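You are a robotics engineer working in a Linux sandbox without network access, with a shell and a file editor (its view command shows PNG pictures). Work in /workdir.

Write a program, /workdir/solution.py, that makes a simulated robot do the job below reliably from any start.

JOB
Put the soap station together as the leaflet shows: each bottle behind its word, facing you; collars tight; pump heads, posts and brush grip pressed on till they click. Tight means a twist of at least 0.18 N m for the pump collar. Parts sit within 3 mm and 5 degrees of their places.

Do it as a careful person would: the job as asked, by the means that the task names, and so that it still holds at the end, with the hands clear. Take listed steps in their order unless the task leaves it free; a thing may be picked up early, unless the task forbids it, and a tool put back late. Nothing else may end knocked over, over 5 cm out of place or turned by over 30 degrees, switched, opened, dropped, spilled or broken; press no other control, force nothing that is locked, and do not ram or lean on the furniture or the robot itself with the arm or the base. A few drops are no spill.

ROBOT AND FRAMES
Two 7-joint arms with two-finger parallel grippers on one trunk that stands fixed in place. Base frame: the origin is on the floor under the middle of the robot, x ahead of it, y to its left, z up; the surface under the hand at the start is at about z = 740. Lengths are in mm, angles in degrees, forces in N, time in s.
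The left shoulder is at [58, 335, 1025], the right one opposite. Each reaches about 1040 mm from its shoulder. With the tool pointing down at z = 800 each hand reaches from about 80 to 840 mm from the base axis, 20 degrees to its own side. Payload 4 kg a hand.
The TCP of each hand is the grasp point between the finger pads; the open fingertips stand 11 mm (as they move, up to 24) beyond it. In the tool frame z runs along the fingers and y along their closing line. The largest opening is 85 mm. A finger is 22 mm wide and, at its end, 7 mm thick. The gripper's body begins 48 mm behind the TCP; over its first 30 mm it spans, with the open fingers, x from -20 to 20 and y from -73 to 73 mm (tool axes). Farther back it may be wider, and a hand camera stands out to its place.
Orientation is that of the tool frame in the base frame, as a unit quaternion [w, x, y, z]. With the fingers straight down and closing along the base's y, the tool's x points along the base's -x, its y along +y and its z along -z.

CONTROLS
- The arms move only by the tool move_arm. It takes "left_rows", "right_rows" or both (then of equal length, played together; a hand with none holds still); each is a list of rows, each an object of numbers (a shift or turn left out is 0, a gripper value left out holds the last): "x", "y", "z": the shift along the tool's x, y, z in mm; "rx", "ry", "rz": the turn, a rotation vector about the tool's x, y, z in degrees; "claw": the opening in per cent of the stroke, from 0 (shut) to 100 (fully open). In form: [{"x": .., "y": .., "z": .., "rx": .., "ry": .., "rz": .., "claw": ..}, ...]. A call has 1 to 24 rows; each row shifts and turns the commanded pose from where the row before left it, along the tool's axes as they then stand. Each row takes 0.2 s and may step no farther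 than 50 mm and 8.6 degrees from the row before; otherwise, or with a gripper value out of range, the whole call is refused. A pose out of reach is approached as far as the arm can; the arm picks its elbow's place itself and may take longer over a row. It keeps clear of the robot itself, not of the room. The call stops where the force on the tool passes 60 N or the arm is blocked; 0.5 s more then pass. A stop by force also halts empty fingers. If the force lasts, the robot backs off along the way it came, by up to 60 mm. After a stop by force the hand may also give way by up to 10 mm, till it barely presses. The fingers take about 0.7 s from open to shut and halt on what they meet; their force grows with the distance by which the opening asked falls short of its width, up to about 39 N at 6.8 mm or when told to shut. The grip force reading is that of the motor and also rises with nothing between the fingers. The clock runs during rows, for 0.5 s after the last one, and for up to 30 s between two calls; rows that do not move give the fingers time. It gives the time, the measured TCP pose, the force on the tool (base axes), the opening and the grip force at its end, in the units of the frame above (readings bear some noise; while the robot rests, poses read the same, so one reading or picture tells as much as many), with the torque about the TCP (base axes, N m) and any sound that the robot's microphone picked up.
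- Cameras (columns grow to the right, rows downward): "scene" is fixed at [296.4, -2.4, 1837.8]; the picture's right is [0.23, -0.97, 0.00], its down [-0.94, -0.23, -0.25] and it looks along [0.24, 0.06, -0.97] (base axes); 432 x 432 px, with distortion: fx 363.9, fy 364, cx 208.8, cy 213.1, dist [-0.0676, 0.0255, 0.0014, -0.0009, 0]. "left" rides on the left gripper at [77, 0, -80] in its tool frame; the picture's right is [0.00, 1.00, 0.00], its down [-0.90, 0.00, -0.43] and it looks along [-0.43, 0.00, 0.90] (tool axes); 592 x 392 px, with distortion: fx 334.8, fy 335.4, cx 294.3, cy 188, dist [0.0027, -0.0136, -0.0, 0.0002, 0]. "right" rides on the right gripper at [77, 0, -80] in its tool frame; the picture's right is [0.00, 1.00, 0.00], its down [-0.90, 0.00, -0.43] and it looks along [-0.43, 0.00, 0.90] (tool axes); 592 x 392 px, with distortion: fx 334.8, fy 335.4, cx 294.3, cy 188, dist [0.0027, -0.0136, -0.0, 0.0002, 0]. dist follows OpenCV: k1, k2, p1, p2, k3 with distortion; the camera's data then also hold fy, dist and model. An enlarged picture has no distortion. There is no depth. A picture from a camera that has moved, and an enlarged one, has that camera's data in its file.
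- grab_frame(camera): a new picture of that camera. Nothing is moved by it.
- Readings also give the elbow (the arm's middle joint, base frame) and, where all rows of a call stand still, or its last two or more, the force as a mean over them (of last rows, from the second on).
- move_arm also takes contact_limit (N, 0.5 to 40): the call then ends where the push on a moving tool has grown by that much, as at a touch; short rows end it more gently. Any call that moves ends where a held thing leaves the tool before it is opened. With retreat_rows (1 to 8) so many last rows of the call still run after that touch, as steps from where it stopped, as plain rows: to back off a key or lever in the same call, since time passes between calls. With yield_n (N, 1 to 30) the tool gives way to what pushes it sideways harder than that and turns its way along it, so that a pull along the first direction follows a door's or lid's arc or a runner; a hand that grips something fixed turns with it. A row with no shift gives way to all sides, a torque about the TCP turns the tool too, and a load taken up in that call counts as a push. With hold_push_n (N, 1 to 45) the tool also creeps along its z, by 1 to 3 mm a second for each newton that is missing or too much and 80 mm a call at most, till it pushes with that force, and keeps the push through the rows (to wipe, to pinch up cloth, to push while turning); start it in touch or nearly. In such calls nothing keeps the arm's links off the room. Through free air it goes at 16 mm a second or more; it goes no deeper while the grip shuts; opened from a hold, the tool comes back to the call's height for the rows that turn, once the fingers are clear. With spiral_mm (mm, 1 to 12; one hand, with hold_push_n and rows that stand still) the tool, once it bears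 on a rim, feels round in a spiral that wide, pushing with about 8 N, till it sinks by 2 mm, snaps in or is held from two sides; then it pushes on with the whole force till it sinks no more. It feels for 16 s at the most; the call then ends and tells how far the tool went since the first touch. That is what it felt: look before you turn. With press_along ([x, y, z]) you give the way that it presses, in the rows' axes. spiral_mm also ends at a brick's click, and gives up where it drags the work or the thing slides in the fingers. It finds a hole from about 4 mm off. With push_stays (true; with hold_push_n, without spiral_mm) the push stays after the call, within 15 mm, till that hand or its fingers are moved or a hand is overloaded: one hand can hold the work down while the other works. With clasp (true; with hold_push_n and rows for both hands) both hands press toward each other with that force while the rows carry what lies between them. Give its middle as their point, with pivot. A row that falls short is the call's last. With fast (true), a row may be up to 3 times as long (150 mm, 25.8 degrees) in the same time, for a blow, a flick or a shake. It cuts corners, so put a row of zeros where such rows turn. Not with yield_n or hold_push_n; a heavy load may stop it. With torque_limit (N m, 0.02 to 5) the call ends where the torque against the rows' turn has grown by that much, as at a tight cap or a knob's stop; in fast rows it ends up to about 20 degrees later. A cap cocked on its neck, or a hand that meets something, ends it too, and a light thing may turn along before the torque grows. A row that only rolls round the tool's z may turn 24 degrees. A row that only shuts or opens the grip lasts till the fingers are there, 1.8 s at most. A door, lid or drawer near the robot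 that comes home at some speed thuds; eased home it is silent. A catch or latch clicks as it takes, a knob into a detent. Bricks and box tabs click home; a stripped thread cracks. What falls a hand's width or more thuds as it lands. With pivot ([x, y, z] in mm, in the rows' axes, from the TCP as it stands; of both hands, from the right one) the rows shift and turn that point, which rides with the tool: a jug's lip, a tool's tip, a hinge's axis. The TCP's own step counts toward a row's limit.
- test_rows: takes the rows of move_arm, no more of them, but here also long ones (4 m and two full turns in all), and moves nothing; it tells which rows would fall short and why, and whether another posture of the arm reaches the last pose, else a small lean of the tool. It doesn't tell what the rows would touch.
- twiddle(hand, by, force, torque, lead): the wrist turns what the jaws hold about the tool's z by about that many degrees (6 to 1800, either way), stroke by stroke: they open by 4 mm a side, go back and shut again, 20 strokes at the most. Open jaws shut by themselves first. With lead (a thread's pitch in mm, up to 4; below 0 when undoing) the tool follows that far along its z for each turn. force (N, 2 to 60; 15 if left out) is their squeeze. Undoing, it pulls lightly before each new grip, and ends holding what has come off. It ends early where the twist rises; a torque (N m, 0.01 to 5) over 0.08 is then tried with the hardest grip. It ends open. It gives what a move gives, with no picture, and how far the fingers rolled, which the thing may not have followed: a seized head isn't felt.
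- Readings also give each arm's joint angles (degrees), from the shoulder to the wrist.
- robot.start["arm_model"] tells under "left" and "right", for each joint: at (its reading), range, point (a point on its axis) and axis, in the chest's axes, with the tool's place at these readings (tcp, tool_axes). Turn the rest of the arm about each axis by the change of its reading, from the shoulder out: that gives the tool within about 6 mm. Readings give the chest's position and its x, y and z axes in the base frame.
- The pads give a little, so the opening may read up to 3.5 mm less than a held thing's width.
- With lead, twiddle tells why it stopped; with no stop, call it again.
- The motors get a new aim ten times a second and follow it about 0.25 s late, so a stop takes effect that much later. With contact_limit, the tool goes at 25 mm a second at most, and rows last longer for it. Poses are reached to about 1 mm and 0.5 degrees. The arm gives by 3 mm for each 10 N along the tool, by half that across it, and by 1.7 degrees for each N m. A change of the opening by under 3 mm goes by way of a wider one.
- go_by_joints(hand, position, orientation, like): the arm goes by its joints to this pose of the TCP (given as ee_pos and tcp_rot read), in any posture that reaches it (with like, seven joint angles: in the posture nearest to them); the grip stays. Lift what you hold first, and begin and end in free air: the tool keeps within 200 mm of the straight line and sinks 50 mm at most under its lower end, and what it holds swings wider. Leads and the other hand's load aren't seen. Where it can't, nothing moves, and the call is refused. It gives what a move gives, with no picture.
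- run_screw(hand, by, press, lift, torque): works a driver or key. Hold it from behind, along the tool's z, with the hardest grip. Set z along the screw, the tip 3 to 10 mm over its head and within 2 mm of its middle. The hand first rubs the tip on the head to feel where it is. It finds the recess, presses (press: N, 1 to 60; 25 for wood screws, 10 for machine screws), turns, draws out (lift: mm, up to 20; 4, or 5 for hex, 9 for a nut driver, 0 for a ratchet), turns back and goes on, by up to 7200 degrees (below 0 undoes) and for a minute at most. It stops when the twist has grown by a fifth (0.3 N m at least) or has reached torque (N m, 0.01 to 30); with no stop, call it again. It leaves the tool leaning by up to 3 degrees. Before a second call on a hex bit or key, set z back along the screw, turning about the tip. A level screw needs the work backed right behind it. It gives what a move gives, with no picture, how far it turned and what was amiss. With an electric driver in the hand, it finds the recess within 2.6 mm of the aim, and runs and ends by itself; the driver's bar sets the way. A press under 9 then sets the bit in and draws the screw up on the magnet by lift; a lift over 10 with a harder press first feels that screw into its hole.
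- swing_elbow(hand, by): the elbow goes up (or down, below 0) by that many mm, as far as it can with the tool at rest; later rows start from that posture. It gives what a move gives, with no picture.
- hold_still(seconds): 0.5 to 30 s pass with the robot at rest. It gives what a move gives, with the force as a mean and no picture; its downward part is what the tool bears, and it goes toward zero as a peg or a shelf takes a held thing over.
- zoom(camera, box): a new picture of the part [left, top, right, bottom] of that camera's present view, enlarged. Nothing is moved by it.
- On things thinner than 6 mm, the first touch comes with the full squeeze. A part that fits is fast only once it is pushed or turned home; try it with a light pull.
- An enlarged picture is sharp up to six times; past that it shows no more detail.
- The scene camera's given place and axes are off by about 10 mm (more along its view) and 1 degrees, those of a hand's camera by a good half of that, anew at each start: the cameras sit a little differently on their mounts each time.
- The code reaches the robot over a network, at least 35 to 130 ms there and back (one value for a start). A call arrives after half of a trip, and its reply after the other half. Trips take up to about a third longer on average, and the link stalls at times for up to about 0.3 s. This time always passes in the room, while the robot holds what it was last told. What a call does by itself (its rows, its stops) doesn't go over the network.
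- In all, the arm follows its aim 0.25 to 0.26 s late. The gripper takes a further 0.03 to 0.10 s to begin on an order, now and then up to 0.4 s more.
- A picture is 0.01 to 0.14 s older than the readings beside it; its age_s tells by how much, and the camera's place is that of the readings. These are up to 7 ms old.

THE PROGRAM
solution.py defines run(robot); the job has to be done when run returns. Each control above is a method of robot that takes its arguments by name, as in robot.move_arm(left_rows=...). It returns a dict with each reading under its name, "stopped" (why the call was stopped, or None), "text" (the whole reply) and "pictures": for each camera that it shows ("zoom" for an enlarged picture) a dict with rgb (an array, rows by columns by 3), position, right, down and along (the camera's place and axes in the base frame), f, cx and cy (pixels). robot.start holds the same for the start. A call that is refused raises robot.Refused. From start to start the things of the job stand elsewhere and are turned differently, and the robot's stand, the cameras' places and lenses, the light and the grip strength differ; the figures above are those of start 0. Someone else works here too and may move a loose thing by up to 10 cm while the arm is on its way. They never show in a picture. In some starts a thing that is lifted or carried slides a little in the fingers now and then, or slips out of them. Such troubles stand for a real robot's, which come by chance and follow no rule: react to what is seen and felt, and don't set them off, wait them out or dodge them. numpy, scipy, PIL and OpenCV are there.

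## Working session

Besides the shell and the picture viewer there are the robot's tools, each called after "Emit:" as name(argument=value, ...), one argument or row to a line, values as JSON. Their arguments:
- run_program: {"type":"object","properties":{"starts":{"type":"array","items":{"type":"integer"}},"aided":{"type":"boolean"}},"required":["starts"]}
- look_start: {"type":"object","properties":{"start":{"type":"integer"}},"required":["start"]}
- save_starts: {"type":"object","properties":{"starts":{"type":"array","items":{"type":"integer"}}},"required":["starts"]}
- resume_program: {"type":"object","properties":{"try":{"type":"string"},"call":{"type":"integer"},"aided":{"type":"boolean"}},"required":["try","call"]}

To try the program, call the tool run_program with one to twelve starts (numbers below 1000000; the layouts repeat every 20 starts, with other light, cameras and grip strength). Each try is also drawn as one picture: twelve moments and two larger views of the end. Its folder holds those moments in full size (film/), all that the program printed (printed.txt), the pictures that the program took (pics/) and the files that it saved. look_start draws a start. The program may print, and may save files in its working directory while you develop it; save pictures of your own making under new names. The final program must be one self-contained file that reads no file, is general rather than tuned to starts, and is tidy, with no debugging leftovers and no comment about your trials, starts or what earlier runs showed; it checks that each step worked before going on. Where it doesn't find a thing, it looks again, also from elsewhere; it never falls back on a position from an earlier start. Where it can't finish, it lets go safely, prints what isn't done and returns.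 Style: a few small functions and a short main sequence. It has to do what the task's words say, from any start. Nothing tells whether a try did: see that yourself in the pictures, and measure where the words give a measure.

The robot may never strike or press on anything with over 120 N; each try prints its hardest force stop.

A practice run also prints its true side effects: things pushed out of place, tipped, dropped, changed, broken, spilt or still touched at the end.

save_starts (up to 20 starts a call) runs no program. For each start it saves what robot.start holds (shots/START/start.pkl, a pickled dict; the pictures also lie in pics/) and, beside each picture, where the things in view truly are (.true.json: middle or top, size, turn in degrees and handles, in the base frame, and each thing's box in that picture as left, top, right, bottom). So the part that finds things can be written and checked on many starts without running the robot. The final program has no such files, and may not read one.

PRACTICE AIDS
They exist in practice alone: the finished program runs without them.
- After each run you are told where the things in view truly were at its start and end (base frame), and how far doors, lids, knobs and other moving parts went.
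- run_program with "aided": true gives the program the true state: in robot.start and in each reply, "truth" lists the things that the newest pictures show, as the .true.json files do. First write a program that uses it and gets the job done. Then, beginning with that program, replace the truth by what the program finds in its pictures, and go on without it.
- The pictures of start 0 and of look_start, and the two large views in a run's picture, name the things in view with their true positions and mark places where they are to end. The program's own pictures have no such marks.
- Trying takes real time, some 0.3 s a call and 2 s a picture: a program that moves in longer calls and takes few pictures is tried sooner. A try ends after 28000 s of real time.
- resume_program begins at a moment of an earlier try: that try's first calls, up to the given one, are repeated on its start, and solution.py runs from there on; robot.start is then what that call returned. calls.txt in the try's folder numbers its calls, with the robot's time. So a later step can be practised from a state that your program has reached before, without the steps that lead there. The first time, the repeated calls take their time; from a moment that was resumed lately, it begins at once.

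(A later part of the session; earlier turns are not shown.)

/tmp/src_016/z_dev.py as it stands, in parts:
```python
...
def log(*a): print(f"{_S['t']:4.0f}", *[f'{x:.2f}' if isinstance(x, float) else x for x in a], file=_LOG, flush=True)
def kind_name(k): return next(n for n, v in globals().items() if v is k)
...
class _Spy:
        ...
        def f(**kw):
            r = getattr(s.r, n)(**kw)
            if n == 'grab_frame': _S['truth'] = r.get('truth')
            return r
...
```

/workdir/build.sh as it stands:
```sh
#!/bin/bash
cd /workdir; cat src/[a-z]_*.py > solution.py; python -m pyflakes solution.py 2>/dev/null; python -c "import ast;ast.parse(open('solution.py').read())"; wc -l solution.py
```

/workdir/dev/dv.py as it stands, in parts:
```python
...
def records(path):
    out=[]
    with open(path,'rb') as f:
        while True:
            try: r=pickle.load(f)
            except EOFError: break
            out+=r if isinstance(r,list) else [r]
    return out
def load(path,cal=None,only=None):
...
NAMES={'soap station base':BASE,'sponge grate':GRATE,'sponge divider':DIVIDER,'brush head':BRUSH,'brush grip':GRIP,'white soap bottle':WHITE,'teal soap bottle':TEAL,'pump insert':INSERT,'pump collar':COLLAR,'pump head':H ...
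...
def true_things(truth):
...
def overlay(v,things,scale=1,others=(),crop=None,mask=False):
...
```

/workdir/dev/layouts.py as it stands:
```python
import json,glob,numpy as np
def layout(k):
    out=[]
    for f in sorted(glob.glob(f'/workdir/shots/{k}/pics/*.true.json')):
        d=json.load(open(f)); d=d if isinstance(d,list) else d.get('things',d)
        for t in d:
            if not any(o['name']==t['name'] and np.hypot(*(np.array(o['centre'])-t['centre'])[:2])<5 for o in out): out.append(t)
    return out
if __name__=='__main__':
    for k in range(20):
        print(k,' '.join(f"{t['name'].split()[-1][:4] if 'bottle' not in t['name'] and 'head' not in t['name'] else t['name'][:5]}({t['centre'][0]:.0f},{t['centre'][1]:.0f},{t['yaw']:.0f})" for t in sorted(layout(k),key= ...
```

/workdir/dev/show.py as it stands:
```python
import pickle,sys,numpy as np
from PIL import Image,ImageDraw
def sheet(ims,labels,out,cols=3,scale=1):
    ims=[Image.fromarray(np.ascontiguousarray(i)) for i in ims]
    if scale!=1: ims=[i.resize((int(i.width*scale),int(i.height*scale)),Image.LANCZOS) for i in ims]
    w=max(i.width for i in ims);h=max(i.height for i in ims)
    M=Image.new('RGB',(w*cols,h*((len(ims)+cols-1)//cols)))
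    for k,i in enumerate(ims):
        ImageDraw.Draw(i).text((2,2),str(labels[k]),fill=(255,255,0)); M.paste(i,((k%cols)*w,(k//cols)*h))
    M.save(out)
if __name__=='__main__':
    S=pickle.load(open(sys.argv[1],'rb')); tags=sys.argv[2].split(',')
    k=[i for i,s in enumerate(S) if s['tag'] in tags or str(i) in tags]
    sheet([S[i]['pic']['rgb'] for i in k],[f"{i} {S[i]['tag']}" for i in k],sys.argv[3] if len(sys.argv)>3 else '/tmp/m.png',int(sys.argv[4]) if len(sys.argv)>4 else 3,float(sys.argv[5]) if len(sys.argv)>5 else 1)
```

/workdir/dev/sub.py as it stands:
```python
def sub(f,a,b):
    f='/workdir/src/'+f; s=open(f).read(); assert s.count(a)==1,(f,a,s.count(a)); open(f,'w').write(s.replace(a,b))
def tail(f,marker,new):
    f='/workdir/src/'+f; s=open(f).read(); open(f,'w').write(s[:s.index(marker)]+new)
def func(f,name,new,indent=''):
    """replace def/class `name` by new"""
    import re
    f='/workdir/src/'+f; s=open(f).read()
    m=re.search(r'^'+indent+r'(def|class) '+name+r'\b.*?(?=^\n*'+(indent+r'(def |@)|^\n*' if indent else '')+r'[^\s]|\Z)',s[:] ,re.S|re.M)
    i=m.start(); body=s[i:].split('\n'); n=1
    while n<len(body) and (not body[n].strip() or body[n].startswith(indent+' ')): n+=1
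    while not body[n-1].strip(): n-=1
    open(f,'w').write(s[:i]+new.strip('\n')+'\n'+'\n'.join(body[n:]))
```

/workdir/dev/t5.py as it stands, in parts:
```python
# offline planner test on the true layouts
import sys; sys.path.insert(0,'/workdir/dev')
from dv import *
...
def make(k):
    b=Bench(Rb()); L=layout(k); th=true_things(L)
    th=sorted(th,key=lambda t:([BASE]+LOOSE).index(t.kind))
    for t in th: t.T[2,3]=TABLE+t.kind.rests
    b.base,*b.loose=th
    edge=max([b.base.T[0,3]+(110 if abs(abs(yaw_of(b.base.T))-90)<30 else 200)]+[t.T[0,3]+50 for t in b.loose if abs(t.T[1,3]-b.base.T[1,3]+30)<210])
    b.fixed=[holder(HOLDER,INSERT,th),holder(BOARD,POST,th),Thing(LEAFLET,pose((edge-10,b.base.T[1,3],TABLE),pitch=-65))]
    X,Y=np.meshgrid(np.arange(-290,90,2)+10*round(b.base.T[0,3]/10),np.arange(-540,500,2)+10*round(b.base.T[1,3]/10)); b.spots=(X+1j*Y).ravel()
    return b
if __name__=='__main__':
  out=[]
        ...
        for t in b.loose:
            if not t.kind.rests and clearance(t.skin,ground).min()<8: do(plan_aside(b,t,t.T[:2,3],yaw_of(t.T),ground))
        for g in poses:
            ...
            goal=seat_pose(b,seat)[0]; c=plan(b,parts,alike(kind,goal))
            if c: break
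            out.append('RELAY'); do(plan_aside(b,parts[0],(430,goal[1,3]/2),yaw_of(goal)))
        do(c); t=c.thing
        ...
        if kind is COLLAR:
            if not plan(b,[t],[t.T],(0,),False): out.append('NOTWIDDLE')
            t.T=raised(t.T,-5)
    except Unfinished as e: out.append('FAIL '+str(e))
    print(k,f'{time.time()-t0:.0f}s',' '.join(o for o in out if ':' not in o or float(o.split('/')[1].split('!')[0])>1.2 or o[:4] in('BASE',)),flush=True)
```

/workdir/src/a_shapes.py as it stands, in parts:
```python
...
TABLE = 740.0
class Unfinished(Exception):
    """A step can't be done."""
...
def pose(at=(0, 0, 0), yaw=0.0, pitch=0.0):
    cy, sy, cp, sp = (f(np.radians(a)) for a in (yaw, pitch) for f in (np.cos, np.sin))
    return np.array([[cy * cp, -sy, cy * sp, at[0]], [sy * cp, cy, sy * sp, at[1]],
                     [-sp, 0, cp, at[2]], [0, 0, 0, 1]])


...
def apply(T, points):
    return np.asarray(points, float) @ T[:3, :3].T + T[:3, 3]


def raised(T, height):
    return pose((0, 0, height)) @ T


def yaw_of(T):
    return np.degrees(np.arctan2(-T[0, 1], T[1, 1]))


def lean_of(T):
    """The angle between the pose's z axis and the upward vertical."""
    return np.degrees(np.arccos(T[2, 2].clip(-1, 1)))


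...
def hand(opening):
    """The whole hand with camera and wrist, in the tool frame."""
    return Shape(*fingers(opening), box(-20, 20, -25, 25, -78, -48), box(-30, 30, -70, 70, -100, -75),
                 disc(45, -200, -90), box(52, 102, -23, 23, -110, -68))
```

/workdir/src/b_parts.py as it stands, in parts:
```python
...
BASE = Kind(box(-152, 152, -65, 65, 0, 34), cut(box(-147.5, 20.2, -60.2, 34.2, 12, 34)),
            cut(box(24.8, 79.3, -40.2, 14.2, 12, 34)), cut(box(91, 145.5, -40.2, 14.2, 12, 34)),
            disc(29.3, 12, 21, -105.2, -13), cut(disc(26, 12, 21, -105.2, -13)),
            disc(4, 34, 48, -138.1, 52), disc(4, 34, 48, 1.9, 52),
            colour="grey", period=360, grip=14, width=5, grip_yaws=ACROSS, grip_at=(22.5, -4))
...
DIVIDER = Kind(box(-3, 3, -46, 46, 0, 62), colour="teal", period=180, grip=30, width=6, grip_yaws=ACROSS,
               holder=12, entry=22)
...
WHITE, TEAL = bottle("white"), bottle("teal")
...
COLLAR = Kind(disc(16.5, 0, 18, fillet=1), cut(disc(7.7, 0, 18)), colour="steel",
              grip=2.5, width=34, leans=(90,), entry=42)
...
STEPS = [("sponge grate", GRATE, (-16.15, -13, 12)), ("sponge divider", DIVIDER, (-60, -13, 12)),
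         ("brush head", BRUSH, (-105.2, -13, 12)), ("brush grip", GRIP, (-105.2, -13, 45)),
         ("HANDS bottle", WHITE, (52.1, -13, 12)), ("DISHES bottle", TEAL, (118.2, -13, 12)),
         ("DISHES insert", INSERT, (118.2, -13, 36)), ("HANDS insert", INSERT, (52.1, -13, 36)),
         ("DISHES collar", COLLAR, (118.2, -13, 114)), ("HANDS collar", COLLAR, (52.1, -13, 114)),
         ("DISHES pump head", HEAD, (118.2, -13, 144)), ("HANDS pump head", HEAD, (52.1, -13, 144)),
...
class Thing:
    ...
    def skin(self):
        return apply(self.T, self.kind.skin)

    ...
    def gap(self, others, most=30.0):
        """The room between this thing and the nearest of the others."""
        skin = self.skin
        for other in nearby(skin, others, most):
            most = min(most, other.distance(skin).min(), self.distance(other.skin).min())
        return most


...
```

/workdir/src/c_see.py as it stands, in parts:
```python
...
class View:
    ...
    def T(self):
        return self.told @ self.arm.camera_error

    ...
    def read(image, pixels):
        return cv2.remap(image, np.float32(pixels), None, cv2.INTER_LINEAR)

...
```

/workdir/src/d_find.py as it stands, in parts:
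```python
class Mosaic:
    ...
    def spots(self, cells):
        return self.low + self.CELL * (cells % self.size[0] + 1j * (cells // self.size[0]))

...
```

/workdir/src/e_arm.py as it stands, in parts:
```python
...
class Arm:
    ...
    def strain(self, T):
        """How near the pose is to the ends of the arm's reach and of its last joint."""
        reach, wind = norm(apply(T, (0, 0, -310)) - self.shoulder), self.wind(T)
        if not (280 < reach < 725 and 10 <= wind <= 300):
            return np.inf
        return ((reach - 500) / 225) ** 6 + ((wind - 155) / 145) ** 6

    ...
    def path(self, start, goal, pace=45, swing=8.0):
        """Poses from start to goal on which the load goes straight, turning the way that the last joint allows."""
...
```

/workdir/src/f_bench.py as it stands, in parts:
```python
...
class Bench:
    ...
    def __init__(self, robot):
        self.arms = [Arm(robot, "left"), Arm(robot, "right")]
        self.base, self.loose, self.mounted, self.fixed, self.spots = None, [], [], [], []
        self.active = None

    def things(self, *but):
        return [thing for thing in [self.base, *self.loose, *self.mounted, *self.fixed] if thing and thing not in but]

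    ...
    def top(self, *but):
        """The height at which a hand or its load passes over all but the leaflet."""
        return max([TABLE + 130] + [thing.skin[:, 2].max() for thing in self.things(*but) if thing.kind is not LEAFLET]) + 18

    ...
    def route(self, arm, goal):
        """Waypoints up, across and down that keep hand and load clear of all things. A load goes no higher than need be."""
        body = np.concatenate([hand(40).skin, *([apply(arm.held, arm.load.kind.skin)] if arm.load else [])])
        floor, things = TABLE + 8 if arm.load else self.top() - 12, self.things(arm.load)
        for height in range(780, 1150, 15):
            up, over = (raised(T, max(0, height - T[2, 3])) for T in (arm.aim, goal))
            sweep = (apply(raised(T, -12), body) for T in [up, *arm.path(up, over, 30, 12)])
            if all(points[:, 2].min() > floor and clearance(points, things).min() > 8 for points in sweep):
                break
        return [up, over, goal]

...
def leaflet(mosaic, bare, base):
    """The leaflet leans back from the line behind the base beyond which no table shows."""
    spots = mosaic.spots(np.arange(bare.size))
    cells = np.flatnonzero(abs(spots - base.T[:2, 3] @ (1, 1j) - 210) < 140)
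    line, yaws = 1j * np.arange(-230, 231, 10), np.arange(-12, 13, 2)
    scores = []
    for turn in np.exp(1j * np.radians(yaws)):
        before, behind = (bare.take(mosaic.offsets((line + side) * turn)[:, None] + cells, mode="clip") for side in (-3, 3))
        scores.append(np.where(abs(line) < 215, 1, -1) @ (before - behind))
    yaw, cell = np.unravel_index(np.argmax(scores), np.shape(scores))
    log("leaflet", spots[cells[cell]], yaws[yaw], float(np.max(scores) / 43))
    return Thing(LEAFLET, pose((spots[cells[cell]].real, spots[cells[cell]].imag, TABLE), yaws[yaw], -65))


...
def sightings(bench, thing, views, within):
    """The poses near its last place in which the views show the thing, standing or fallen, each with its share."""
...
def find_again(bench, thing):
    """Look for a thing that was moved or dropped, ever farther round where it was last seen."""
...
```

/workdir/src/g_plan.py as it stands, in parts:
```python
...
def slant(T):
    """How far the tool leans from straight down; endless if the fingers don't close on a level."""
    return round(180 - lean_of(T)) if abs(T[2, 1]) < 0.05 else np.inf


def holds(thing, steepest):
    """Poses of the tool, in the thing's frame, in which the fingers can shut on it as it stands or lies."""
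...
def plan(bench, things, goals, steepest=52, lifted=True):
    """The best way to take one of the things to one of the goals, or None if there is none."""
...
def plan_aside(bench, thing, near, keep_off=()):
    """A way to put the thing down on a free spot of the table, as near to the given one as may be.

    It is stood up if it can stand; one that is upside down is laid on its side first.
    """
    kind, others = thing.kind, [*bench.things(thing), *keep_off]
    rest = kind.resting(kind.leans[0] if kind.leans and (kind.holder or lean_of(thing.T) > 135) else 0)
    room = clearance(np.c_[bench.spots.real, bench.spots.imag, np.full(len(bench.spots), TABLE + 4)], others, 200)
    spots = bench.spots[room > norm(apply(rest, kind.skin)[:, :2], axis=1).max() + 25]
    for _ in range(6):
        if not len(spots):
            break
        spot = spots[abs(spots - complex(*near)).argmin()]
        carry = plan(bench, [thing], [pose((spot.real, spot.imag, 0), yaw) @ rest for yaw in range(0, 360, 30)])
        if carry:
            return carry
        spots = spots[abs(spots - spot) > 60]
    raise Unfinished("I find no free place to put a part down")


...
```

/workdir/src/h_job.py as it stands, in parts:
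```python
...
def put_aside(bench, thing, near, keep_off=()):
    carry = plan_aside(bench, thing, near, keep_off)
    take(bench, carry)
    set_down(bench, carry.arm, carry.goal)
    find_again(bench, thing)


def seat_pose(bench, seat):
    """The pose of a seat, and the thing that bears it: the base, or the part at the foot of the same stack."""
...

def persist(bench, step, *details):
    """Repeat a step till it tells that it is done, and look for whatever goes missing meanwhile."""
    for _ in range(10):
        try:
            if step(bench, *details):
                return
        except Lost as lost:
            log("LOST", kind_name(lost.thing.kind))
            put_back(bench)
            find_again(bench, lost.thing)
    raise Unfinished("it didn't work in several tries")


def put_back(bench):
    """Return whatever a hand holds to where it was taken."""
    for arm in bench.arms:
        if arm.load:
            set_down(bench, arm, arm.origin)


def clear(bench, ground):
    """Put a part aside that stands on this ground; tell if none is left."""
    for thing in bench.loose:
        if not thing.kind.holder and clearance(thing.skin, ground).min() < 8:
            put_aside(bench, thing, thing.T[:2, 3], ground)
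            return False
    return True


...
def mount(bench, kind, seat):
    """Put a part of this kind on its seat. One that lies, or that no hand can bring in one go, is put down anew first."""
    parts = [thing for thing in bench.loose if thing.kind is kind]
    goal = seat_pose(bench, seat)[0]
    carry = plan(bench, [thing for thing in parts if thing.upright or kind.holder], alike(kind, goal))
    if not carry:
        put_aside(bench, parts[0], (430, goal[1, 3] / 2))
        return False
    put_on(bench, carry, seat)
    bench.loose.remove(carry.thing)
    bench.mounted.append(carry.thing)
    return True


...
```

```bash
cd /workdir && cat > /tmp/p2.py <<'E'
import sys; sys.path.insert(0,'/workdir/dev')
from sub import *
func('h_job.py','persist','''
def persist(bench, step, *details):
    """Repeat a step till it tells that it is done, and look for whatever goes missing meanwhile."""
    for _ in range(12):
        try:
            put_back(bench)
            while bench.missing:
                find_again(bench, bench.missing.pop())
            if step(bench, *details):
                return
        except Lost as lost:
            log("LOST", kind_name(lost.thing.kind))
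            bench.missing.add(lost.thing)
    raise Unfinished("it didn't work in several tries")
''')
sub('f_bench.py','self.active = None','self.active, self.missing = None, set()')
sub('f_bench.py','TABLE + 8 if arm.load else self.top() - 12, self.things(arm.load)','TABLE + 8 if arm.load and not self.missing else self.top(arm.load) - 12, self.things(arm.load)')
s=open('/workdir/dev/t5.py').read()
s=s.replace('.rests','.holder').replace('plan_aside(b,t,t.T[:2,3],yaw_of(t.T),ground)','plan_aside(b,t,t.T[:2,3],ground)').replace('(430,goal[1,3]/2),yaw_of(goal))','(430,goal[1,3]/2))').replace('[t.T],(0,),False','[t.T],0,False')
s=s.replace("o[:4] in('BASE',)","o[:4] in('BASE','WHIT','TEAL')")
open('/workdir/dev/t5.py','w').write(s)
E
python /tmp/p2.py && ./build.sh && (timeout 560 python dev/t5.py 0 1 2 3 4 5 6 7 8 9 > /tmp/o1 2>&1 & sleep 3; timeout 560 python dev/t5.py 10 11 12 13 14 15 16 17 18 19 > /tmp/o2 2>&1; wait; cat /tmp/o1 /tmp/o2)
```

```text
1321 solution.py
Traceback (most recent call last):
  File "/workdir/dev/t5.py", line 40, in <module>
    goal=seat_pose(b,seat)[0]; c=plan(b,parts,alike(kind,goal))
                                 ~~~~^^^^^^^^^^^^^^^^^^^^^^^^^^
  File "/tmp/sol_dev.py", line 962, in plan
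    bench.use(arm)
    ~~~~~~~~~^^^^^
  File "/tmp/sol_dev.py", line 701, in use
    self.park(self.active)
    ~~~~~~~~~^^^^^^^^^^^^^
  File "/tmp/sol_dev.py", line 705, in park
    self.travel(arm, arm.downward((330, arm.sign * 500, 1060), np.clip(arm.wind(arm.T), 60, 250)))
    ~~~~~~~~~~~^^^^^^^^^^^^^^^^^^^^^^^^^^^^^^^^^^^^^^^^^^^^^^^^^^^^^^^^^^^^^^^^^^^^^^^^^^^^^^^^^^^
  File "/tmp/sol_dev.py", line 721, in travel
    reply = arm.move(waypoint, 30 if arm.load else 45, opening)
  File "/tmp/sol_dev.py", line 638, in move
    reply, arrived = self.play(rows, **options)
                     ~~~~~~~~~^^^^^^^^^^^^^^^^^
  File "/tmp/sol_dev.py", line 628, in play
    reply = self.note(self.robot.move_arm(**{self.side + "_rows": rows[first:first + 24]}, **options))
                      ^^^^^^^^^^^^^^^^^^^
AttributeError: 'Rb' object has no attribute 'move_arm'
Traceback (most recent call last):
  File "/workdir/dev/t5.py", line 40, in <module>
    goal=seat_pose(b,seat)[0]; c=plan(b,parts,alike(kind,goal))
                                 ~~~~^^^^^^^^^^^^^^^^^^^^^^^^^^
  File "/tmp/sol_dev.py", line 962, in plan
    bench.use(arm)
    ~~~~~~~~~^^^^^
  File "/tmp/sol_dev.py", line 701, in use
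    self.park(self.active)
    ~~~~~~~~~^^^^^^^^^^^^^
  File "/tmp/sol_dev.py", line 705, in park
    self.travel(arm, arm.downward((330, arm.sign * 500, 1060), np.clip(arm.wind(arm.T), 60, 250)))
    ~~~~~~~~~~~^^^^^^^^^^^^^^^^^^^^^^^^^^^^^^^^^^^^^^^^^^^^^^^^^^^^^^^^^^^^^^^^^^^^^^^^^^^^^^^^^^^
  File "/tmp/sol_dev.py", line 721, in travel
    reply = arm.move(waypoint, 30 if arm.load else 45, opening)
  File "/tmp/sol_dev.py", line 638, in move
    reply, arrived = self.play(rows, **options)
                     ~~~~~~~~~^^^^^^^^^^^^^^^^^
  File "/tmp/sol_dev.py", line 628, in play
    reply = self.note(self.robot.move_arm(**{self.side + "_rows": rows[first:first + 24]}, **options))
                      ^^^^^^^^^^^^^^^^^^^
AttributeError: 'Rb' object has no attribute 'move_arm'
```

```bash
cd /workdir && sed -i "s/^if __name__=='__main__':/Bench.park=lambda s,a:None\nif __name__=='__main__':/" dev/t5.py && (OMP_NUM_THREADS=1 timeout 560 python dev/t5.py 0 1 2 3 4 5 6 7 8 9 > /tmp/o1 2>&1 & sleep 3; OMP_NUM_THREADS=1 timeout 560 python dev/t5.py 10 11 12 13 14 15 16 17 18 19 > /tmp/o2 2>&1; wait; cat /tmp/o1 /tmp/o2)
```

```text
0 24s GRAT:r15/1.3 DIVI:r30/1.5 WHIT:l15/0.5 TEAL:r15/0.7 INSE:l15/1.4 RAIL:l30/1.5
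1 42s DIVI:r30/1.7 WHIT:l-0/0.4 TEAL:l-0/0.5 RELAY FAIL I find no free place to put a part down
2 35s DIVI:l30/1.6 WHIT:l-0/0.3 TEAL:r-0/0.2 INSE:l15/1.3
3 49s pivot[-80.   0.] BASE:l-0/0.1 BASE:r-0/0.6 BASE:r-0/0.1 | GRAT:r-0/1.3 DIVI:r30/1.5 WHIT:l-0/0.1 TEAL:l-0/0.1
4 37s pivot[-80. -60.] BASE:l-0/0.1 BASE:l-0/0.6 BASE:r-0/0.1 | DIVI:r30/1.5 WHIT:l-0/0.4 TEAL:r-0/0.4 INSE:l15/1.3
5 19s DIVI:r30/1.5 WHIT:l15/0.6 TEAL:r15/1.4 INSE:l15/1.6 INSE:l15/1.3
6 17s GRAT:r15/1.4 DIVI:r30/1.5 WHIT:l-0/0.5 TEAL:l15/0.5 HEAD:l30/2.2 POST:r30/1.5
7 18s GRAT:r-0/1.3 DIVI:r30/1.6 WHIT:l15/0.7 TEAL:l15/0.9 INSE:l15/1.3 POST:r30/1.3
8 21s GRAT:r-15/1.7 DIVI:r30/1.7 WHIT:l-0/0.2 TEAL:l-0/0.2
9 29s pivot[  0. -60.] TEAL:l-0/0.2 BASE:l-0/0.0 BASE:l-0/0.2 BASE:l-0/0.1 | DIVI:r-30/1.8 WHIT:l-0/0.8 TEAL:l15/0.5
10 33s DIVI:r30/1.5 WHIT:l-0/0.2 TEAL:l-0/0.5
11 35s DIVI:r30/1.5 WHIT:l-0/0.2 TEAL:l-0/0.2
12 30s DIVI:r30/2.0 WHIT:r-0/0.2 TEAL:l15/1.0
13 42s pivot[-80.   0.] BASE:r-0/0.1 BASE:l-0/0.7 BASE:l-0/0.1 | DIVI:r30/1.7 WHIT:l-0/0.7 TEAL:r-0/0.2 INSE:l15/1.3
Traceback (most recent call last):
  File "/workdir/dev/t5.py", line 44, in <module>
    do(c); t=c.thing
    ~~^^^
  File "/workdir/dev/t5.py", line 26, in do
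    def do(c): c.thing.T=c.goal; b.active=c.arm
                         ^^^^^^
AttributeError: 'NoneType' object has no attribute 'goal'
```

```bash
cd /workdir && sed -i "s/out.append('RELAY')/out.append('RELAY '+name)/; s/            if c: break$/            if c or n==2: break/; s/        do(c); t=c.thing/        if not c: raise Unfinished(name)\n        do(c); t=c.thing/" dev/t5.py && (OMP_NUM_THREADS=1 timeout 560 python dev/t5.py 1 15 16 > /tmp/o1 2>&1 & sleep 3; OMP_NUM_THREADS=1 timeout 560 python dev/t5.py 14 17 18 19 > /tmp/o2 2>&1; wait; cat /tmp/o1 /tmp/o2)
```

```text
1 36s DIVI:r30/1.7 WHIT:l-0/0.4 TEAL:l-0/0.5 RELAY HANDS collar FAIL I find no free place to put a part down
15 35s DIVI:r30/1.6 WHIT:l-0/0.6 TEAL:r15/0.8
16 34s pivot[-80.   0.] BASE:r15/0.3 BASE:r-0/0.7 BASE:r-0/0.1 | DIVI:r30/1.5 WHIT:l15/0.4 TEAL:r15/1.9 INSE:l15/1.4
14 9s GRAT:r-0/1.3 DIVI:r30/1.5 WHIT:l-0/0.7 RELAY DISHES bottle TEAL:l-15/0.6 RELAY DISHES bottle TEAL:l-0/0.0 FAIL DISHES bottle
17 25s GRAT:r15/1.4 DIVI:r30/1.5 BRUS:l30/1.8 WHIT:l15/0.6 TEAL:l15/1.2 INSE:l15/1.4 INSE:l15/1.3 COLL:l-0/1.4 POST:l30/1.4
18 4s RELAY sponge divider FAIL I find no free place to put a part down
19 31s pivot[-80.   0.] TEAL:l-0/0.2 BASE:l15/0.4 BASE:l-0/1.2 BASE:l15/0.4 | GRAT:r15/1.6 DIVI:r30/1.6 GRIP:r15/1.6 WHIT:l15/0.6 TEAL:l30/1.8 INSE:l15/1.8 INSE:l15/1.5 COLL:r-0/2.0 POST:r45/2.5 RAIL:l30/1.7
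```

```bash
cd /workdir && cat > /tmp/d1.py <<'E'
import sys; sys.path.insert(0,'/workdir/dev')
from t5 import *
def dbg(b,t,goals):
    for arm in b.arms:
        for hold in holds(t,52):
            T=t.T@hold; g=Thing(hand(t.kind.width+16),T); gs={kind_name(o.kind):round(g.gap([o]),1) for o in b.things(t) if g.gap([o])<4}
            top=b.top(t); H=raised(T,top+max(hold[2,3],24)-T[2,3])
            s=(arm.strain(T),arm.strain(H))
            if s[0]<np.inf and (len(goals) or not gs): print(arm.side,round(yaw_of(T)),slant(T),np.round(s,1),gs,'zmin',round(g.skin[:,2].min()),[(round(arm.strain(G@hold),1),round(arm.strain(raised(G@hold,top+max(hold[2,3],24)-(G@hold)[2,3])),1),{kind_name(o.kind):round(Thing(hand(t.kind.width+10),G@hold).gap([o]),1) for o in b.things(t) if Thing(hand(t.kind.width+10),G@hold).gap([o])<4}) for G in goals[:1]])
b=make(1); print([(kind_name(t.kind),t.T[:2,3].round()) for t in b.things()])
for t in b.loose:
    if t.kind is COLLAR: print(t.T[:3,3], len(list(holds(t,52))))
b=make(18); print([(kind_name(t.kind),t.T[:2,3].round(),round(yaw_of(t.T))) for t in b.things()])
t=[t for t in b.loose if t.kind is DIVIDER][0]; dbg(b,t,[seat_pose(b,STEPS[1][2])[0]])
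b=make(14); print(b.base.T[:3,3],yaw_of(b.base.T),b.fixed[-1].T[:3,3])
w=[t for t in b.loose if t.kind is WHITE][0]; w.T=seat_pose(b,STEPS[4][2])[0]
t=[t for t in b.loose if t.kind is TEAL][0]; t.T=pose((430,0,740),-90); dbg(b,t,[seat_pose(b,STEPS[5][2])[0]])
E
python /tmp/d1.py | cut -c1-260 | head -70
```

```text
[('BASE', array([554.,  12.])), ('TEAL', array([452., 297.])), ('WHITE', array([353., 459.])), ('GRATE', array([ 463., -458.])), ('RAIL', array([384., -98.])), ('BRUSH', array([322.,   6.])), ('GRIP', array([ 583., -388.])), ('COLLAR', array([691., 216.])), ('
[691. 216. 740.] 126
[325. 322. 740.] 126
[('BASE', array([472.,  58.]), -92), ('TEAL', array([431., 261.]), -90), ('WHITE', array([316., 440.]), 86), ('GRATE', array([ 390., -402.]), 36), ('RAIL', array([ 312., -200.]), 123), ('BRUSH', array([ 421., -197.]), -168), ('GRIP', array([ 495., -375.]), -17
left 145 15 [0.3 0.7] {'POST': np.float64(-1.5), 'LEAFLET': np.float64(-16.4)} zmin 782 [(np.float64(0.0), np.float64(0.0), {})]
left 145 30 [0. 0.] {'LEAFLET': np.float64(-11.8)} zmin 782 [(np.float64(0.2), np.float64(0.0), {})]
left 145 45 [0. 0.] {'LEAFLET': np.float64(-9.4)} zmin 782 [(inf, np.float64(0.5), {})]
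right -35 45 [0.1 0.1] {'LEAFLET': np.float64(-9.4)} zmin 782 [(np.float64(0.1), np.float64(0.1), {})]
right -35 30 [0.1 0.1] {'LEAFLET': np.float64(-11.8)} zmin 782 [(np.float64(0.1), np.float64(0.1), {})]
right -35 15 [0.1 0.1] {'POST': np.float64(-1.5), 'LEAFLET': np.float64(-16.4)} zmin 782 [(np.float64(0.1), np.float64(0.1), {})]
right -35 0 [0.1 0.2] {'POST': np.float64(-4.7), 'LEAFLET': np.float64(-16.5)} zmin 782 [(np.float64(0.2), np.float64(0.2), {})]
right -35 15 [0.2 0.3] {'POST': np.float64(-1.6), 'LEAFLET': np.float64(-16.2)} zmin 782 [(np.float64(0.3), np.float64(0.6), {})]
right -35 30 [0.5 0.9] {'LEAFLET': np.float64(-11.6)} zmin 782 [(np.float64(1.1), inf, {})]
right 145 30 [0.4 0.8] {'LEAFLET': np.float64(-11.6)} zmin 782 [(np.float64(1.0), inf, {})]
right 145 15 [0.1 0.2] {'POST': np.float64(-1.6), 'LEAFLET': np.float64(-16.2)} zmin 782 [(np.float64(0.2), np.float64(0.5), {})]
right 145 0 [0. 0.] {'POST': np.float64(-4.7), 'LEAFLET': np.float64(-16.5)} zmin 782 [(np.float64(0.0), np.float64(0.1), {})]
right 145 15 [0. 0.] {'POST': np.float64(-1.5), 'LEAFLET': np.float64(-16.4)} zmin 782 [(np.float64(0.0), np.float64(0.0), {})]
right 145 30 [0. 0.] {'LEAFLET': np.float64(-11.8)} zmin 782 [(np.float64(0.0), np.float64(0.0), {})]
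right 145 45 [0. 0.] {'LEAFLET': np.float64(-9.4)} zmin 782 [(np.float64(0.0), np.float64(0.0), {})]
[535. 113. 740.] -89.0 [635. 113. 740.]
left 0 45 [0.3 0.2] {} zmin 804 [(np.float64(0.3), np.float64(0.3), {'WHITE': np.float64(-5.9)})]
left 0 30 [0.2 0.2] {} zmin 809 [(np.float64(0.3), np.float64(0.3), {'WHITE': np.float64(-5.9)})]
left 0 15 [0.2 0.2] {} zmin 810 [(np.float64(0.3), np.float64(0.3), {'WHITE': np.float64(-5.9)})]
left 0 0 [0.2 0.2] {} zmin 810 [(np.float64(0.3), np.float64(0.3), {'WHITE': np.float64(-5.9)})]
left 0 15 [0.2 0.2] {} zmin 810 [(np.float64(0.4), np.float64(0.7), {'WHITE': np.float64(-5.9)})]
left 0 30 [0.3 0.4] {} zmin 809 [(np.float64(1.1), inf, {'WHITE': np.float64(-5.9)})]
left 0 45 [0.6 0.9] {'WHITE': np.float64(-1.5)} zmin 809 [(inf, inf, {'WHITE': np.float64(-5.9)})]
left 90 45 [0.2 0.4] {} zmin 804 [(inf, inf, {'POST': np.float64(-3.4)})]
left 90 30 [0.  0.1] {} zmin 809 [(np.float64(0.4), np.float64(0.9), {})]
left 90 15 [0. 0.] {} zmin 810 [(np.float64(0.1), np.float64(0.3), {})]
left 90 0 [0. 0.] {} zmin 810 [(np.float64(0.0), np.float64(0.0), {})]
left 90 15 [0. 0.] {} zmin 810 [(np.float64(0.0), np.float64(0.0), {})]
left 90 30 [0. 0.] {'WHITE': np.float64(3.2)} zmin 809 [(np.float64(0.0), np.float64(0.0), {})]
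left 90 45 [0. 0.] {'WHITE': np.float64(-0.1)} zmin 809 [(np.float64(0.0), np.float64(0.0), {'WHITE': np.float64(-1.1)})]
left 180 45 [0.4 0.6] {'WHITE': np.float64(-1.5)} zmin 804 [(inf, inf, {'WHITE': np.float64(-5.9), 'LEAFLET': np.float64(-2.0)})]
left 180 30 [0.1 0.2] {} zmin 809 [(np.float64(0.8), inf, {'WHITE': np.float64(-5.9)})]
left 180 15 [0. 0.] {} zmin 810 [(np.float64(0.1), np.float64(0.4), {'WHITE': np.float64(-5.9)})]
left 180 0 [0. 0.] {} zmin 810 [(np.float64(0.0), np.float64(0.0), {'WHITE': np.float64(-5.9)})]
left 180 15 [0. 0.] {} zmin 810 [(np.float64(0.0), np.float64(0.0), {'WHITE': np.float64(-5.9)})]
left 180 30 [0. 0.] {} zmin 809 [(np.float64(0.0), np.float64(0.0), {'WHITE': np.float64(-5.9)})]
left 180 45 [0.1 0. ] {} zmin 809 [(np.float64(0.0), np.float64(0.0), {'WHITE': np.float64(-5.9)})]
right -90 45 [0.2 0.4] {'WHITE': np.float64(-0.1)} zmin 804 [(inf, inf, {'WHITE': np.float64(-1.1)})]
right -90 30 [0.  0.1] {'WHITE': np.float64(3.2)} zmin 809 [(np.float64(0.3), np.float64(0.7), {})]
right -90 15 [0. 0.] {} zmin 810 [(np.float64(0.0), np.float64(0.2), {})]
right -90 0 [0. 0.] {} zmin 810 [(np.float64(0.0), np.float64(0.0), {})]
right -90 15 [0. 0.] {} zmin 810 [(np.float64(0.0), np.float64(0.0), {})]
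right -90 30 [0. 0.] {} zmin 809 [(np.float64(0.0), np.float64(0.0), {})]
right -90 45 [0. 0.] {} zmin 809 [(np.float64(0.0), np.float64(0.0), {})]
right 0 45 [0.3 0.2] {} zmin 804 [(np.float64(0.3), np.float64(0.3), {'WHITE': np.float64(-5.9)})]
right 0 30 [0.2 0.2] {} zmin 809 [(np.float64(0.3), np.float64(0.3), {'WHITE': np.float64(-5.9)})]
right 0 15 [0.2 0.2] {} zmin 810 [(np.float64(0.3), np.float64(0.3), {'WHITE': np.float64(-5.9)})]
right 0 0 [0.2 0.2] {} zmin 810 [(np.float64(0.3), np.float64(0.4), {'WHITE': np.float64(-5.9)})]
right 0 15 [0.2 0.2] {} zmin 810 [(np.float64(0.4), np.float64(0.7), {'WHITE': np.float64(-5.9)})]
right 0 30 [0.3 0.4] {} zmin 809 [(np.float64(1.1), inf, {'WHITE': np.float64(-5.9)})]
right 0 45 [0.6 0.9] {'WHITE': np.float64(-1.5)} zmin 809 [(inf, inf, {'WHITE': np.float64(-5.9)})]
right 180 45 [0.4 0.6] {'WHITE': np.float64(-1.5)} zmin 804 [(inf, inf, {'WHITE': np.float64(-5.9), 'LEAFLET': np.float64(-2.0)})]
right 180 30 [0.1 0.2] {} zmin 809 [(np.float64(0.8), inf, {'WHITE': np.float64(-5.9)})]
right 180 15 [0. 0.] {} zmin 810 [(np.float64(0.1), np.float64(0.4), {'WHITE': np.float64(-5.9)})]
right 180 0 [0. 0.] {} zmin 810 [(np.float64(0.0), np.float64(0.0), {'WHITE': np.float64(-5.9)})]
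right 180 15 [0. 0.] {} zmin 810 [(np.float64(0.0), np.float64(0.0), {'WHITE': np.float64(-5.9)})]
right 180 30 [0. 0.] {} zmin 809 [(np.float64(0.0), np.float64(0.0), {'WHITE': np.float64(-5.9)})]
right 180 45 [0.1 0. ] {} zmin 809 [(np.float64(0.0), np.float64(0.0), {'WHITE': np.float64(-5.9)})]
```

```bash
cd /workdir && cat > /tmp/p3.py <<'E'
import sys; sys.path.insert(0,'/workdir/dev')
from sub import *
sub('g_plan.py','''        spot = spots[abs(spots - complex(*near)).argmin()]
        carry = plan(bench, [thing], [pose((spot.real, spot.imag, 0), yaw) @ rest for yaw in range(0, 360, 30)])
''','''        spot = spots[abs(spots - near[:2, 3] @ (1, 1j)).argmin()]
        goals = [pose((spot.real, spot.imag, 0), yaw_of(near) + turn) @ rest for turn in range(0, 360, 30)]
        carry = plan(bench, [thing], goals[:1]) or plan(bench, [thing], goals[1:])
''')
sub('g_plan.py','as near to the given one as may be','as near to the given pose as may be')
sub('h_job.py','put_aside(bench, thing, thing.T[:2, 3], ground)','put_aside(bench, thing, thing.T, ground)')
sub('h_job.py','put_aside(bench, parts[0], (430, goal[1, 3] / 2))','put_aside(bench, parts[0], pose((430, goal[1, 3] / 2, TABLE), yaw_of(goal)))')
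s=open('/workdir/dev/t5.py').read()
s=s.replace('plan_aside(b,t,t.T[:2,3],ground)','plan_aside(b,t,t.T,ground)').replace('(430,goal[1,3]/2))','pose((430,goal[1,3]/2,0),yaw_of(goal)))')
s=s.replace("    X,Y=np.meshgrid","""    for f in sorted(glob.glob('/workdir/runs/01[3-9]*/log.txt')+glob.glob('/workdir/runs/0[2-9]*/log.txt')):
        if int(f.split('start')[1].split('/')[0])%20==k:
            for l in open(f):
                if ' leaflet (' in l:
                    w=l.split(); c=complex(w[2]); b.fixed[-1].T=pose((c.real,c.imag,TABLE),float(w[3]),-65)
    X,Y=np.meshgrid""")
open('/workdir/dev/t5.py','w').write(s)
E
python /tmp/p3.py; ./build.sh; grep -h " leaflet" runs/01[3-6]*/log.txt | head -30; (OMP_NUM_THREADS=1 timeout 560 python dev/t5.py 1 5 12 > /tmp/o1 2>&1 & sleep 3; OMP_NUM_THREADS=1 timeout 560 python dev/t5.py 14 18 16 > /tmp/o2 2>&1; wait; cat /tmp/o1 /tmp/o2)
```

```text
1322 solution.py
  69 leaflet (812-4j) 2 0.59
  68 leaflet (678-96j) 4 0.77
  87 leaflet (746+48j) 10 0.81
  66 leaflet (706+28j) 4 0.69
 636 leaflet (814-12j) 2 0.55
  81 leaflet (668-80j) 6 0.68
  70 leaflet (712-138j) 0 0.81
  68 leaflet (738+32j) -10 0.75
  70 leaflet (792+100j) 2 0.68
  80 leaflet (756-96j) 8 0.73
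  68 leaflet (664-84j) -12 0.59
  70 leaflet (666+100j) 2 0.69
  67 leaflet (706-8j) 0 0.82
  66 leaflet (704-64j) 0 0.64
  80 leaflet (774-66j) 10 0.67
1 27s DIVI:r30/1.7 WHIT:l-0/0.4 TEAL:l-0/0.5
5 21s DIVI:r30/1.5 WHIT:l15/0.6 TEAL:r15/1.4 INSE:l15/1.6 INSE:l15/1.3
12 21s DIVI:r30/2.0 WHIT:r-0/0.2 TEAL:l15/1.0
14 31s GRAT:r-0/1.3 DIVI:r30/1.5 WHIT:l-0/0.7 RELAY DISHES bottle TEAL:l-15/1.0 TEAL:l-0/0.1
18 26s DIVI:r30/1.5 WHIT:l-0/0.6 TEAL:l-0/0.1
16 24s pivot[-60.  20.] TEAL:l-0/0.1 BASE:r15/0.3 BASE:r-0/0.8 BASE:r-0/0.2 | DIVI:r30/1.5 WHIT:l15/0.4 TEAL:l15/1.6 INSE:l15/1.3
```

```bash
cd /workdir && sed -i 's/np.arange(-12, 13, 2)/np.arange(-16, 17, 2)/' src/f_bench.py && ./build.sh && for r in 64 70 71 72 76; do echo == $r; K='LOST|again' python dev/lg.py 016_start$r | head -4; done
cat > dev/t7.py <<'E'
# offline test of sightings on recorded pictures: t7.py run t0 t1 KIND
import sys; sys.path.insert(0,'/workdir/dev')
from dv import *
class B:
    def __init__(s,th): s.all=th; s.fixed=[]; s.mounted=[]; s.base=next((t for t in th if t.kind is BASE),None)
    def things(s,*but): return [t for t in s.all if t not in but]
def test(run,t0,t1,kn,within=200):
    path=glob.glob(f'/workdir/runs/*{run}')[-1]+'/snaps.pk'
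    P=[r for r in records(path) if 'pic' in r]; idx=[i for i,r in enumerate(P) if t0<=r['t']<=t1]
    V,arms=load(path,'run',set(idx)); V=[v for v in V if v]; kind=getattr(sol_dev,kn)
    tr=[t for v in V for t in v.truth]
    fallen=[t for t in tr if NAMES.get(t['name']) is kind and t['tilt']>20]
    print(run,len(V),'views; truth',fallen[:1])
    th=true_things([t for t in tr if t['tilt']<20]); thing=Thing(kind,pose((fallen[0]['centre'][0]+40,fallen[0]['centre'][1]-30,900)))
    b=B(th+[thing]); t=time.time()
    sol_dev.log_fit=lambda tag,s,share: print('  ',tag,'%.2f'%share,apply(s.T,(0,0,kind.height/2)),'lean %.0f yaw %.0f'%(lean_of(s.T),yaw_of(s.T)))
    f=list(sightings(b,thing,V,within)); print('time',time.time()-t)
    if f: return [overlay(v,[Thing(kind,max(f,key=lambda w:w[0])[1])],3,crop=300) for v in V]
    return []
if __name__=='__main__':
    ims=[]
    for a in sys.argv[1:]:
        r,t0,t1,k=a.split(':'); ims+=test(r,float(t0),float(t1),k)
    sheet(ims,['']*len(ims),'/tmp/m.png',5)
E
```

```text
1322 solution.py
== 64
250 LOST GRIP
258 FIT again 1.00 GRIP 0.10 [444.3 -184. 902.2] yaw 25.1 tilt 0.4 | off [101.3 164. 146.2] true yaw 140.00 tilt 180
258 FIT again 0.08 GRIP 0.39 [349.4 -339.6 756. ] yaw -0.1 tilt 0.0 | off [6.4 8.4 0. ] true yaw 140.00 tilt 180
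258 FIT again 0.07 GRIP 0.42 [566.1 -288.5 756. ] yaw -0.1 tilt 0.0 | off [223.1 59.5 0. ] true yaw 140.00 tilt 180
== 70
699 LOST POST
717 FIT again 1.00 POST 0.31 [581.5 15.5 833. ] yaw 32.0 tilt 0.0 | off [-80.5 38.5 85. ] true yaw -22.00 tilt 90
717 FIT again 0.19 POST 0.42 [645.7 -31.1 799. ] yaw 0.0 tilt 0.0 | off [-16.3 -8.1 51. ] true yaw -22.00 tilt 90
717 FIT again 0.15 POST 0.36 [646.3 -26.2 811. ] yaw -0.2 tilt 0.0 | off [-15.7 -3.2 63. ] true yaw -22.00 tilt 90
== 71
337 LOST TEAL
349 FIT again 1.00 TEAL 0.22 [497.5 -45.7 829.8] yaw -87.3 tilt 0.5 | off [-3.5 83.3 48.8] true yaw 93.00 tilt 116
349 FIT again 0.11 TEAL 0.18 [499.6 -92.9 795. ] yaw 30.0 tilt 0.0 | off [-1.4 36.1 14. ] true yaw 93.00 tilt 116
349 FIT again 0.09 TEAL 0.22 [495.6 -111.3 795. ] yaw 2.5 tilt 0.0 | off [-5.4 17.7 14. ] true yaw 93.00 tilt 116
== 72
336 LOST TEAL
349 FIT again 1.00 TEAL 0.24 [529.6 -155.9 828.4] yaw -94.8 tilt 0.4 | off [-45.4 2.1 28.4] true yaw -91.00 tilt 90
349 FIT again 0.16 TEAL 0.27 [584.7 -154.8 795. ] yaw 2.2 tilt 0.0 | off [9.7 3.2 -5. ] true yaw -91.00 tilt 90
363 FIT again 1.00 TEAL 0.26 [529.4 -155.9 828.4] yaw -93.5 tilt 0.4 | off [-45.6 2.1 28.4] true yaw -91.00 tilt 90
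== 76
141 LOST GRIP
148 FIT again 1.00 GRIP 0.17 [424.7 135.6 904. ] yaw -4.3 tilt 0.2 | off [16.7 -111.4 146. ] true yaw -92.00 tilt 90
148 FIT again 0.31 GRIP 0.46 [408.8 245. 756. ] yaw 0.3 tilt 0.0 | off [0.8 -2. -2. ] true yaw -92.00 tilt 90
148 FIT again 0.10 GRIP 0.44 [426.1 237.8 756. ] yaw 0.0 tilt 0.0 | off [18.1 -9.2 -2. ] true yaw -92.00 tilt 90
```

```bash
cd /workdir && python dev/t7.py 016_start64:251:290:GRIP 016_start70:705:750:POST 016_start72:342:380:TEAL 016_start76:142:180:GRIP
```

```text
016_start64 7 views; truth [{'name': 'brush grip', 'centre': [343.0, -348.0, 756.0], 'size': [36.0, 36.0, 32.0], 'yaw': 140.0, 'tilt': 180, 'foot_top_z': [740.0, 771.0]}]
   again 1.00 0.06 [ 383.48 -377.87  916.  ] lean 0 yaw 0
   again 0.47 0.53 [ 342.79 -347.79  756.  ] lean 180 yaw 107
   again 0.41 0.35 [ 344.09 -342.57  768.  ] lean 180 yaw 84
   again 0.34 0.46 [ 342.37 -343.71  756.  ] lean 0 yaw -2
   again 0.34 0.46 [ 342.37 -343.71  756.  ] lean 0 yaw -2
   again 0.32 0.39 [ 341.33 -338.08  768.  ] lean 0 yaw 4
   again 0.29 0.37 [ 348.56 -343.79  757.78] lean 90 yaw -148
   again 0.28 0.37 [ 343.14 -335.39  769.78] lean 90 yaw -81
   again 0.25 0.35 [ 245.36 -569.34  791.78] lean 90 yaw 99
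time 10.167243719100952
016_start70 5 views; truth [{'name': 'rail post', 'centre': [662.0, -23.0, 748.0], 'size': [15.0, 15.0, 118.0], 'yaw': -22.0, 'tilt': 90, 'foot_top_z': [737.0, 758.0]}]
   again 1.00 0.28 [701.25 -51.65 959.  ] lean 0 yaw 0
   again 0.70 0.85 [663.19 -22.93 747.41] lean 90 yaw 69
   again 0.51 0.57 [661.14 -22.24 759.41] lean 90 yaw -112
   again 0.49 0.54 [ 644.77 -184.73  759.41] lean 90 yaw -102
   again 0.49 0.61 [ 651.21 -185.35  747.41] lean 90 yaw 80
   again 0.38 0.48 [665.31  -6.93 781.41] lean 90 yaw 67
   again 0.33 0.49 [673.85  12.83 781.41] lean 90 yaw 66
   again 0.24 0.26 [761.54 -35.05 833.  ] lean 0 yaw -0
   again 0.23 0.32 [778.2  43.8 833. ] lean 0 yaw 0
time 20.098526000976562
016_start72 5 views; truth [{'name': 'teal soap bottle', 'centre': [575.0, -158.0, 800.0], 'size': [52.0, 52.0, 110.0], 'yaw': -91.0, 'tilt': 90, 'foot_top_z': [774.0, 826.0]}]
   again 1.00 0.15 [ 614.6  -187.47  955.  ] lean 0 yaw 1
   again 0.69 0.90 [ 574.56 -157.26  800.  ] lean 90 yaw -1
   again 0.44 0.72 [ 557.9  -157.12  800.  ] lean 90 yaw 180
   again 0.37 0.45 [ 574.33 -156.48  778.  ] lean 90 yaw 1
   again 0.31 0.25 [ 547.92 -157.68  795.  ] lean 0 yaw 87
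   again 0.31 0.25 [ 547.92 -157.68  795.  ] lean 0 yaw 87
   again 0.31 0.42 [ 574.07 -156.41  766.  ] lean 90 yaw 1
   again 0.26 0.32 [ 584.88 -158.47  795.  ] lean 0 yaw -1
   again 0.26 0.32 [ 584.88 -158.47  795.  ] lean 0 yaw -1
time 11.338649272918701
016_start76 5 views; truth [{'name': 'brush grip', 'centre': [408.0, 247.0, 758.0], 'size': [36.0, 36.0, 32.0], 'yaw': -92.0, 'tilt': 90, 'foot_top_z': [735.0, 781.0]}]
   again 1.00 0.13 [448.16 218.3  916.  ] lean 0 yaw -0
   again 0.41 0.35 [404.77 247.98 756.  ] lean 180 yaw -36
   again 0.35 0.61 [410.47 247.31 757.78] lean 90 yaw 178
   again 0.32 0.44 [408.8  245.48 756.  ] lean 0 yaw 0
   again 0.32 0.44 [408.8  245.48 756.  ] lean 0 yaw 0
   again 0.23 0.39 [412.49 241.34 768.  ] lean 0 yaw -4
   again 0.23 0.50 [414.05 240.61 769.78] lean 90 yaw -14
   again 0.21 0.42 [408.64 238.54 768.  ] lean 180 yaw -119
   again 0.20 0.52 [429.24 246.41 757.78] lean 90 yaw -3
time 7.782547473907471
```

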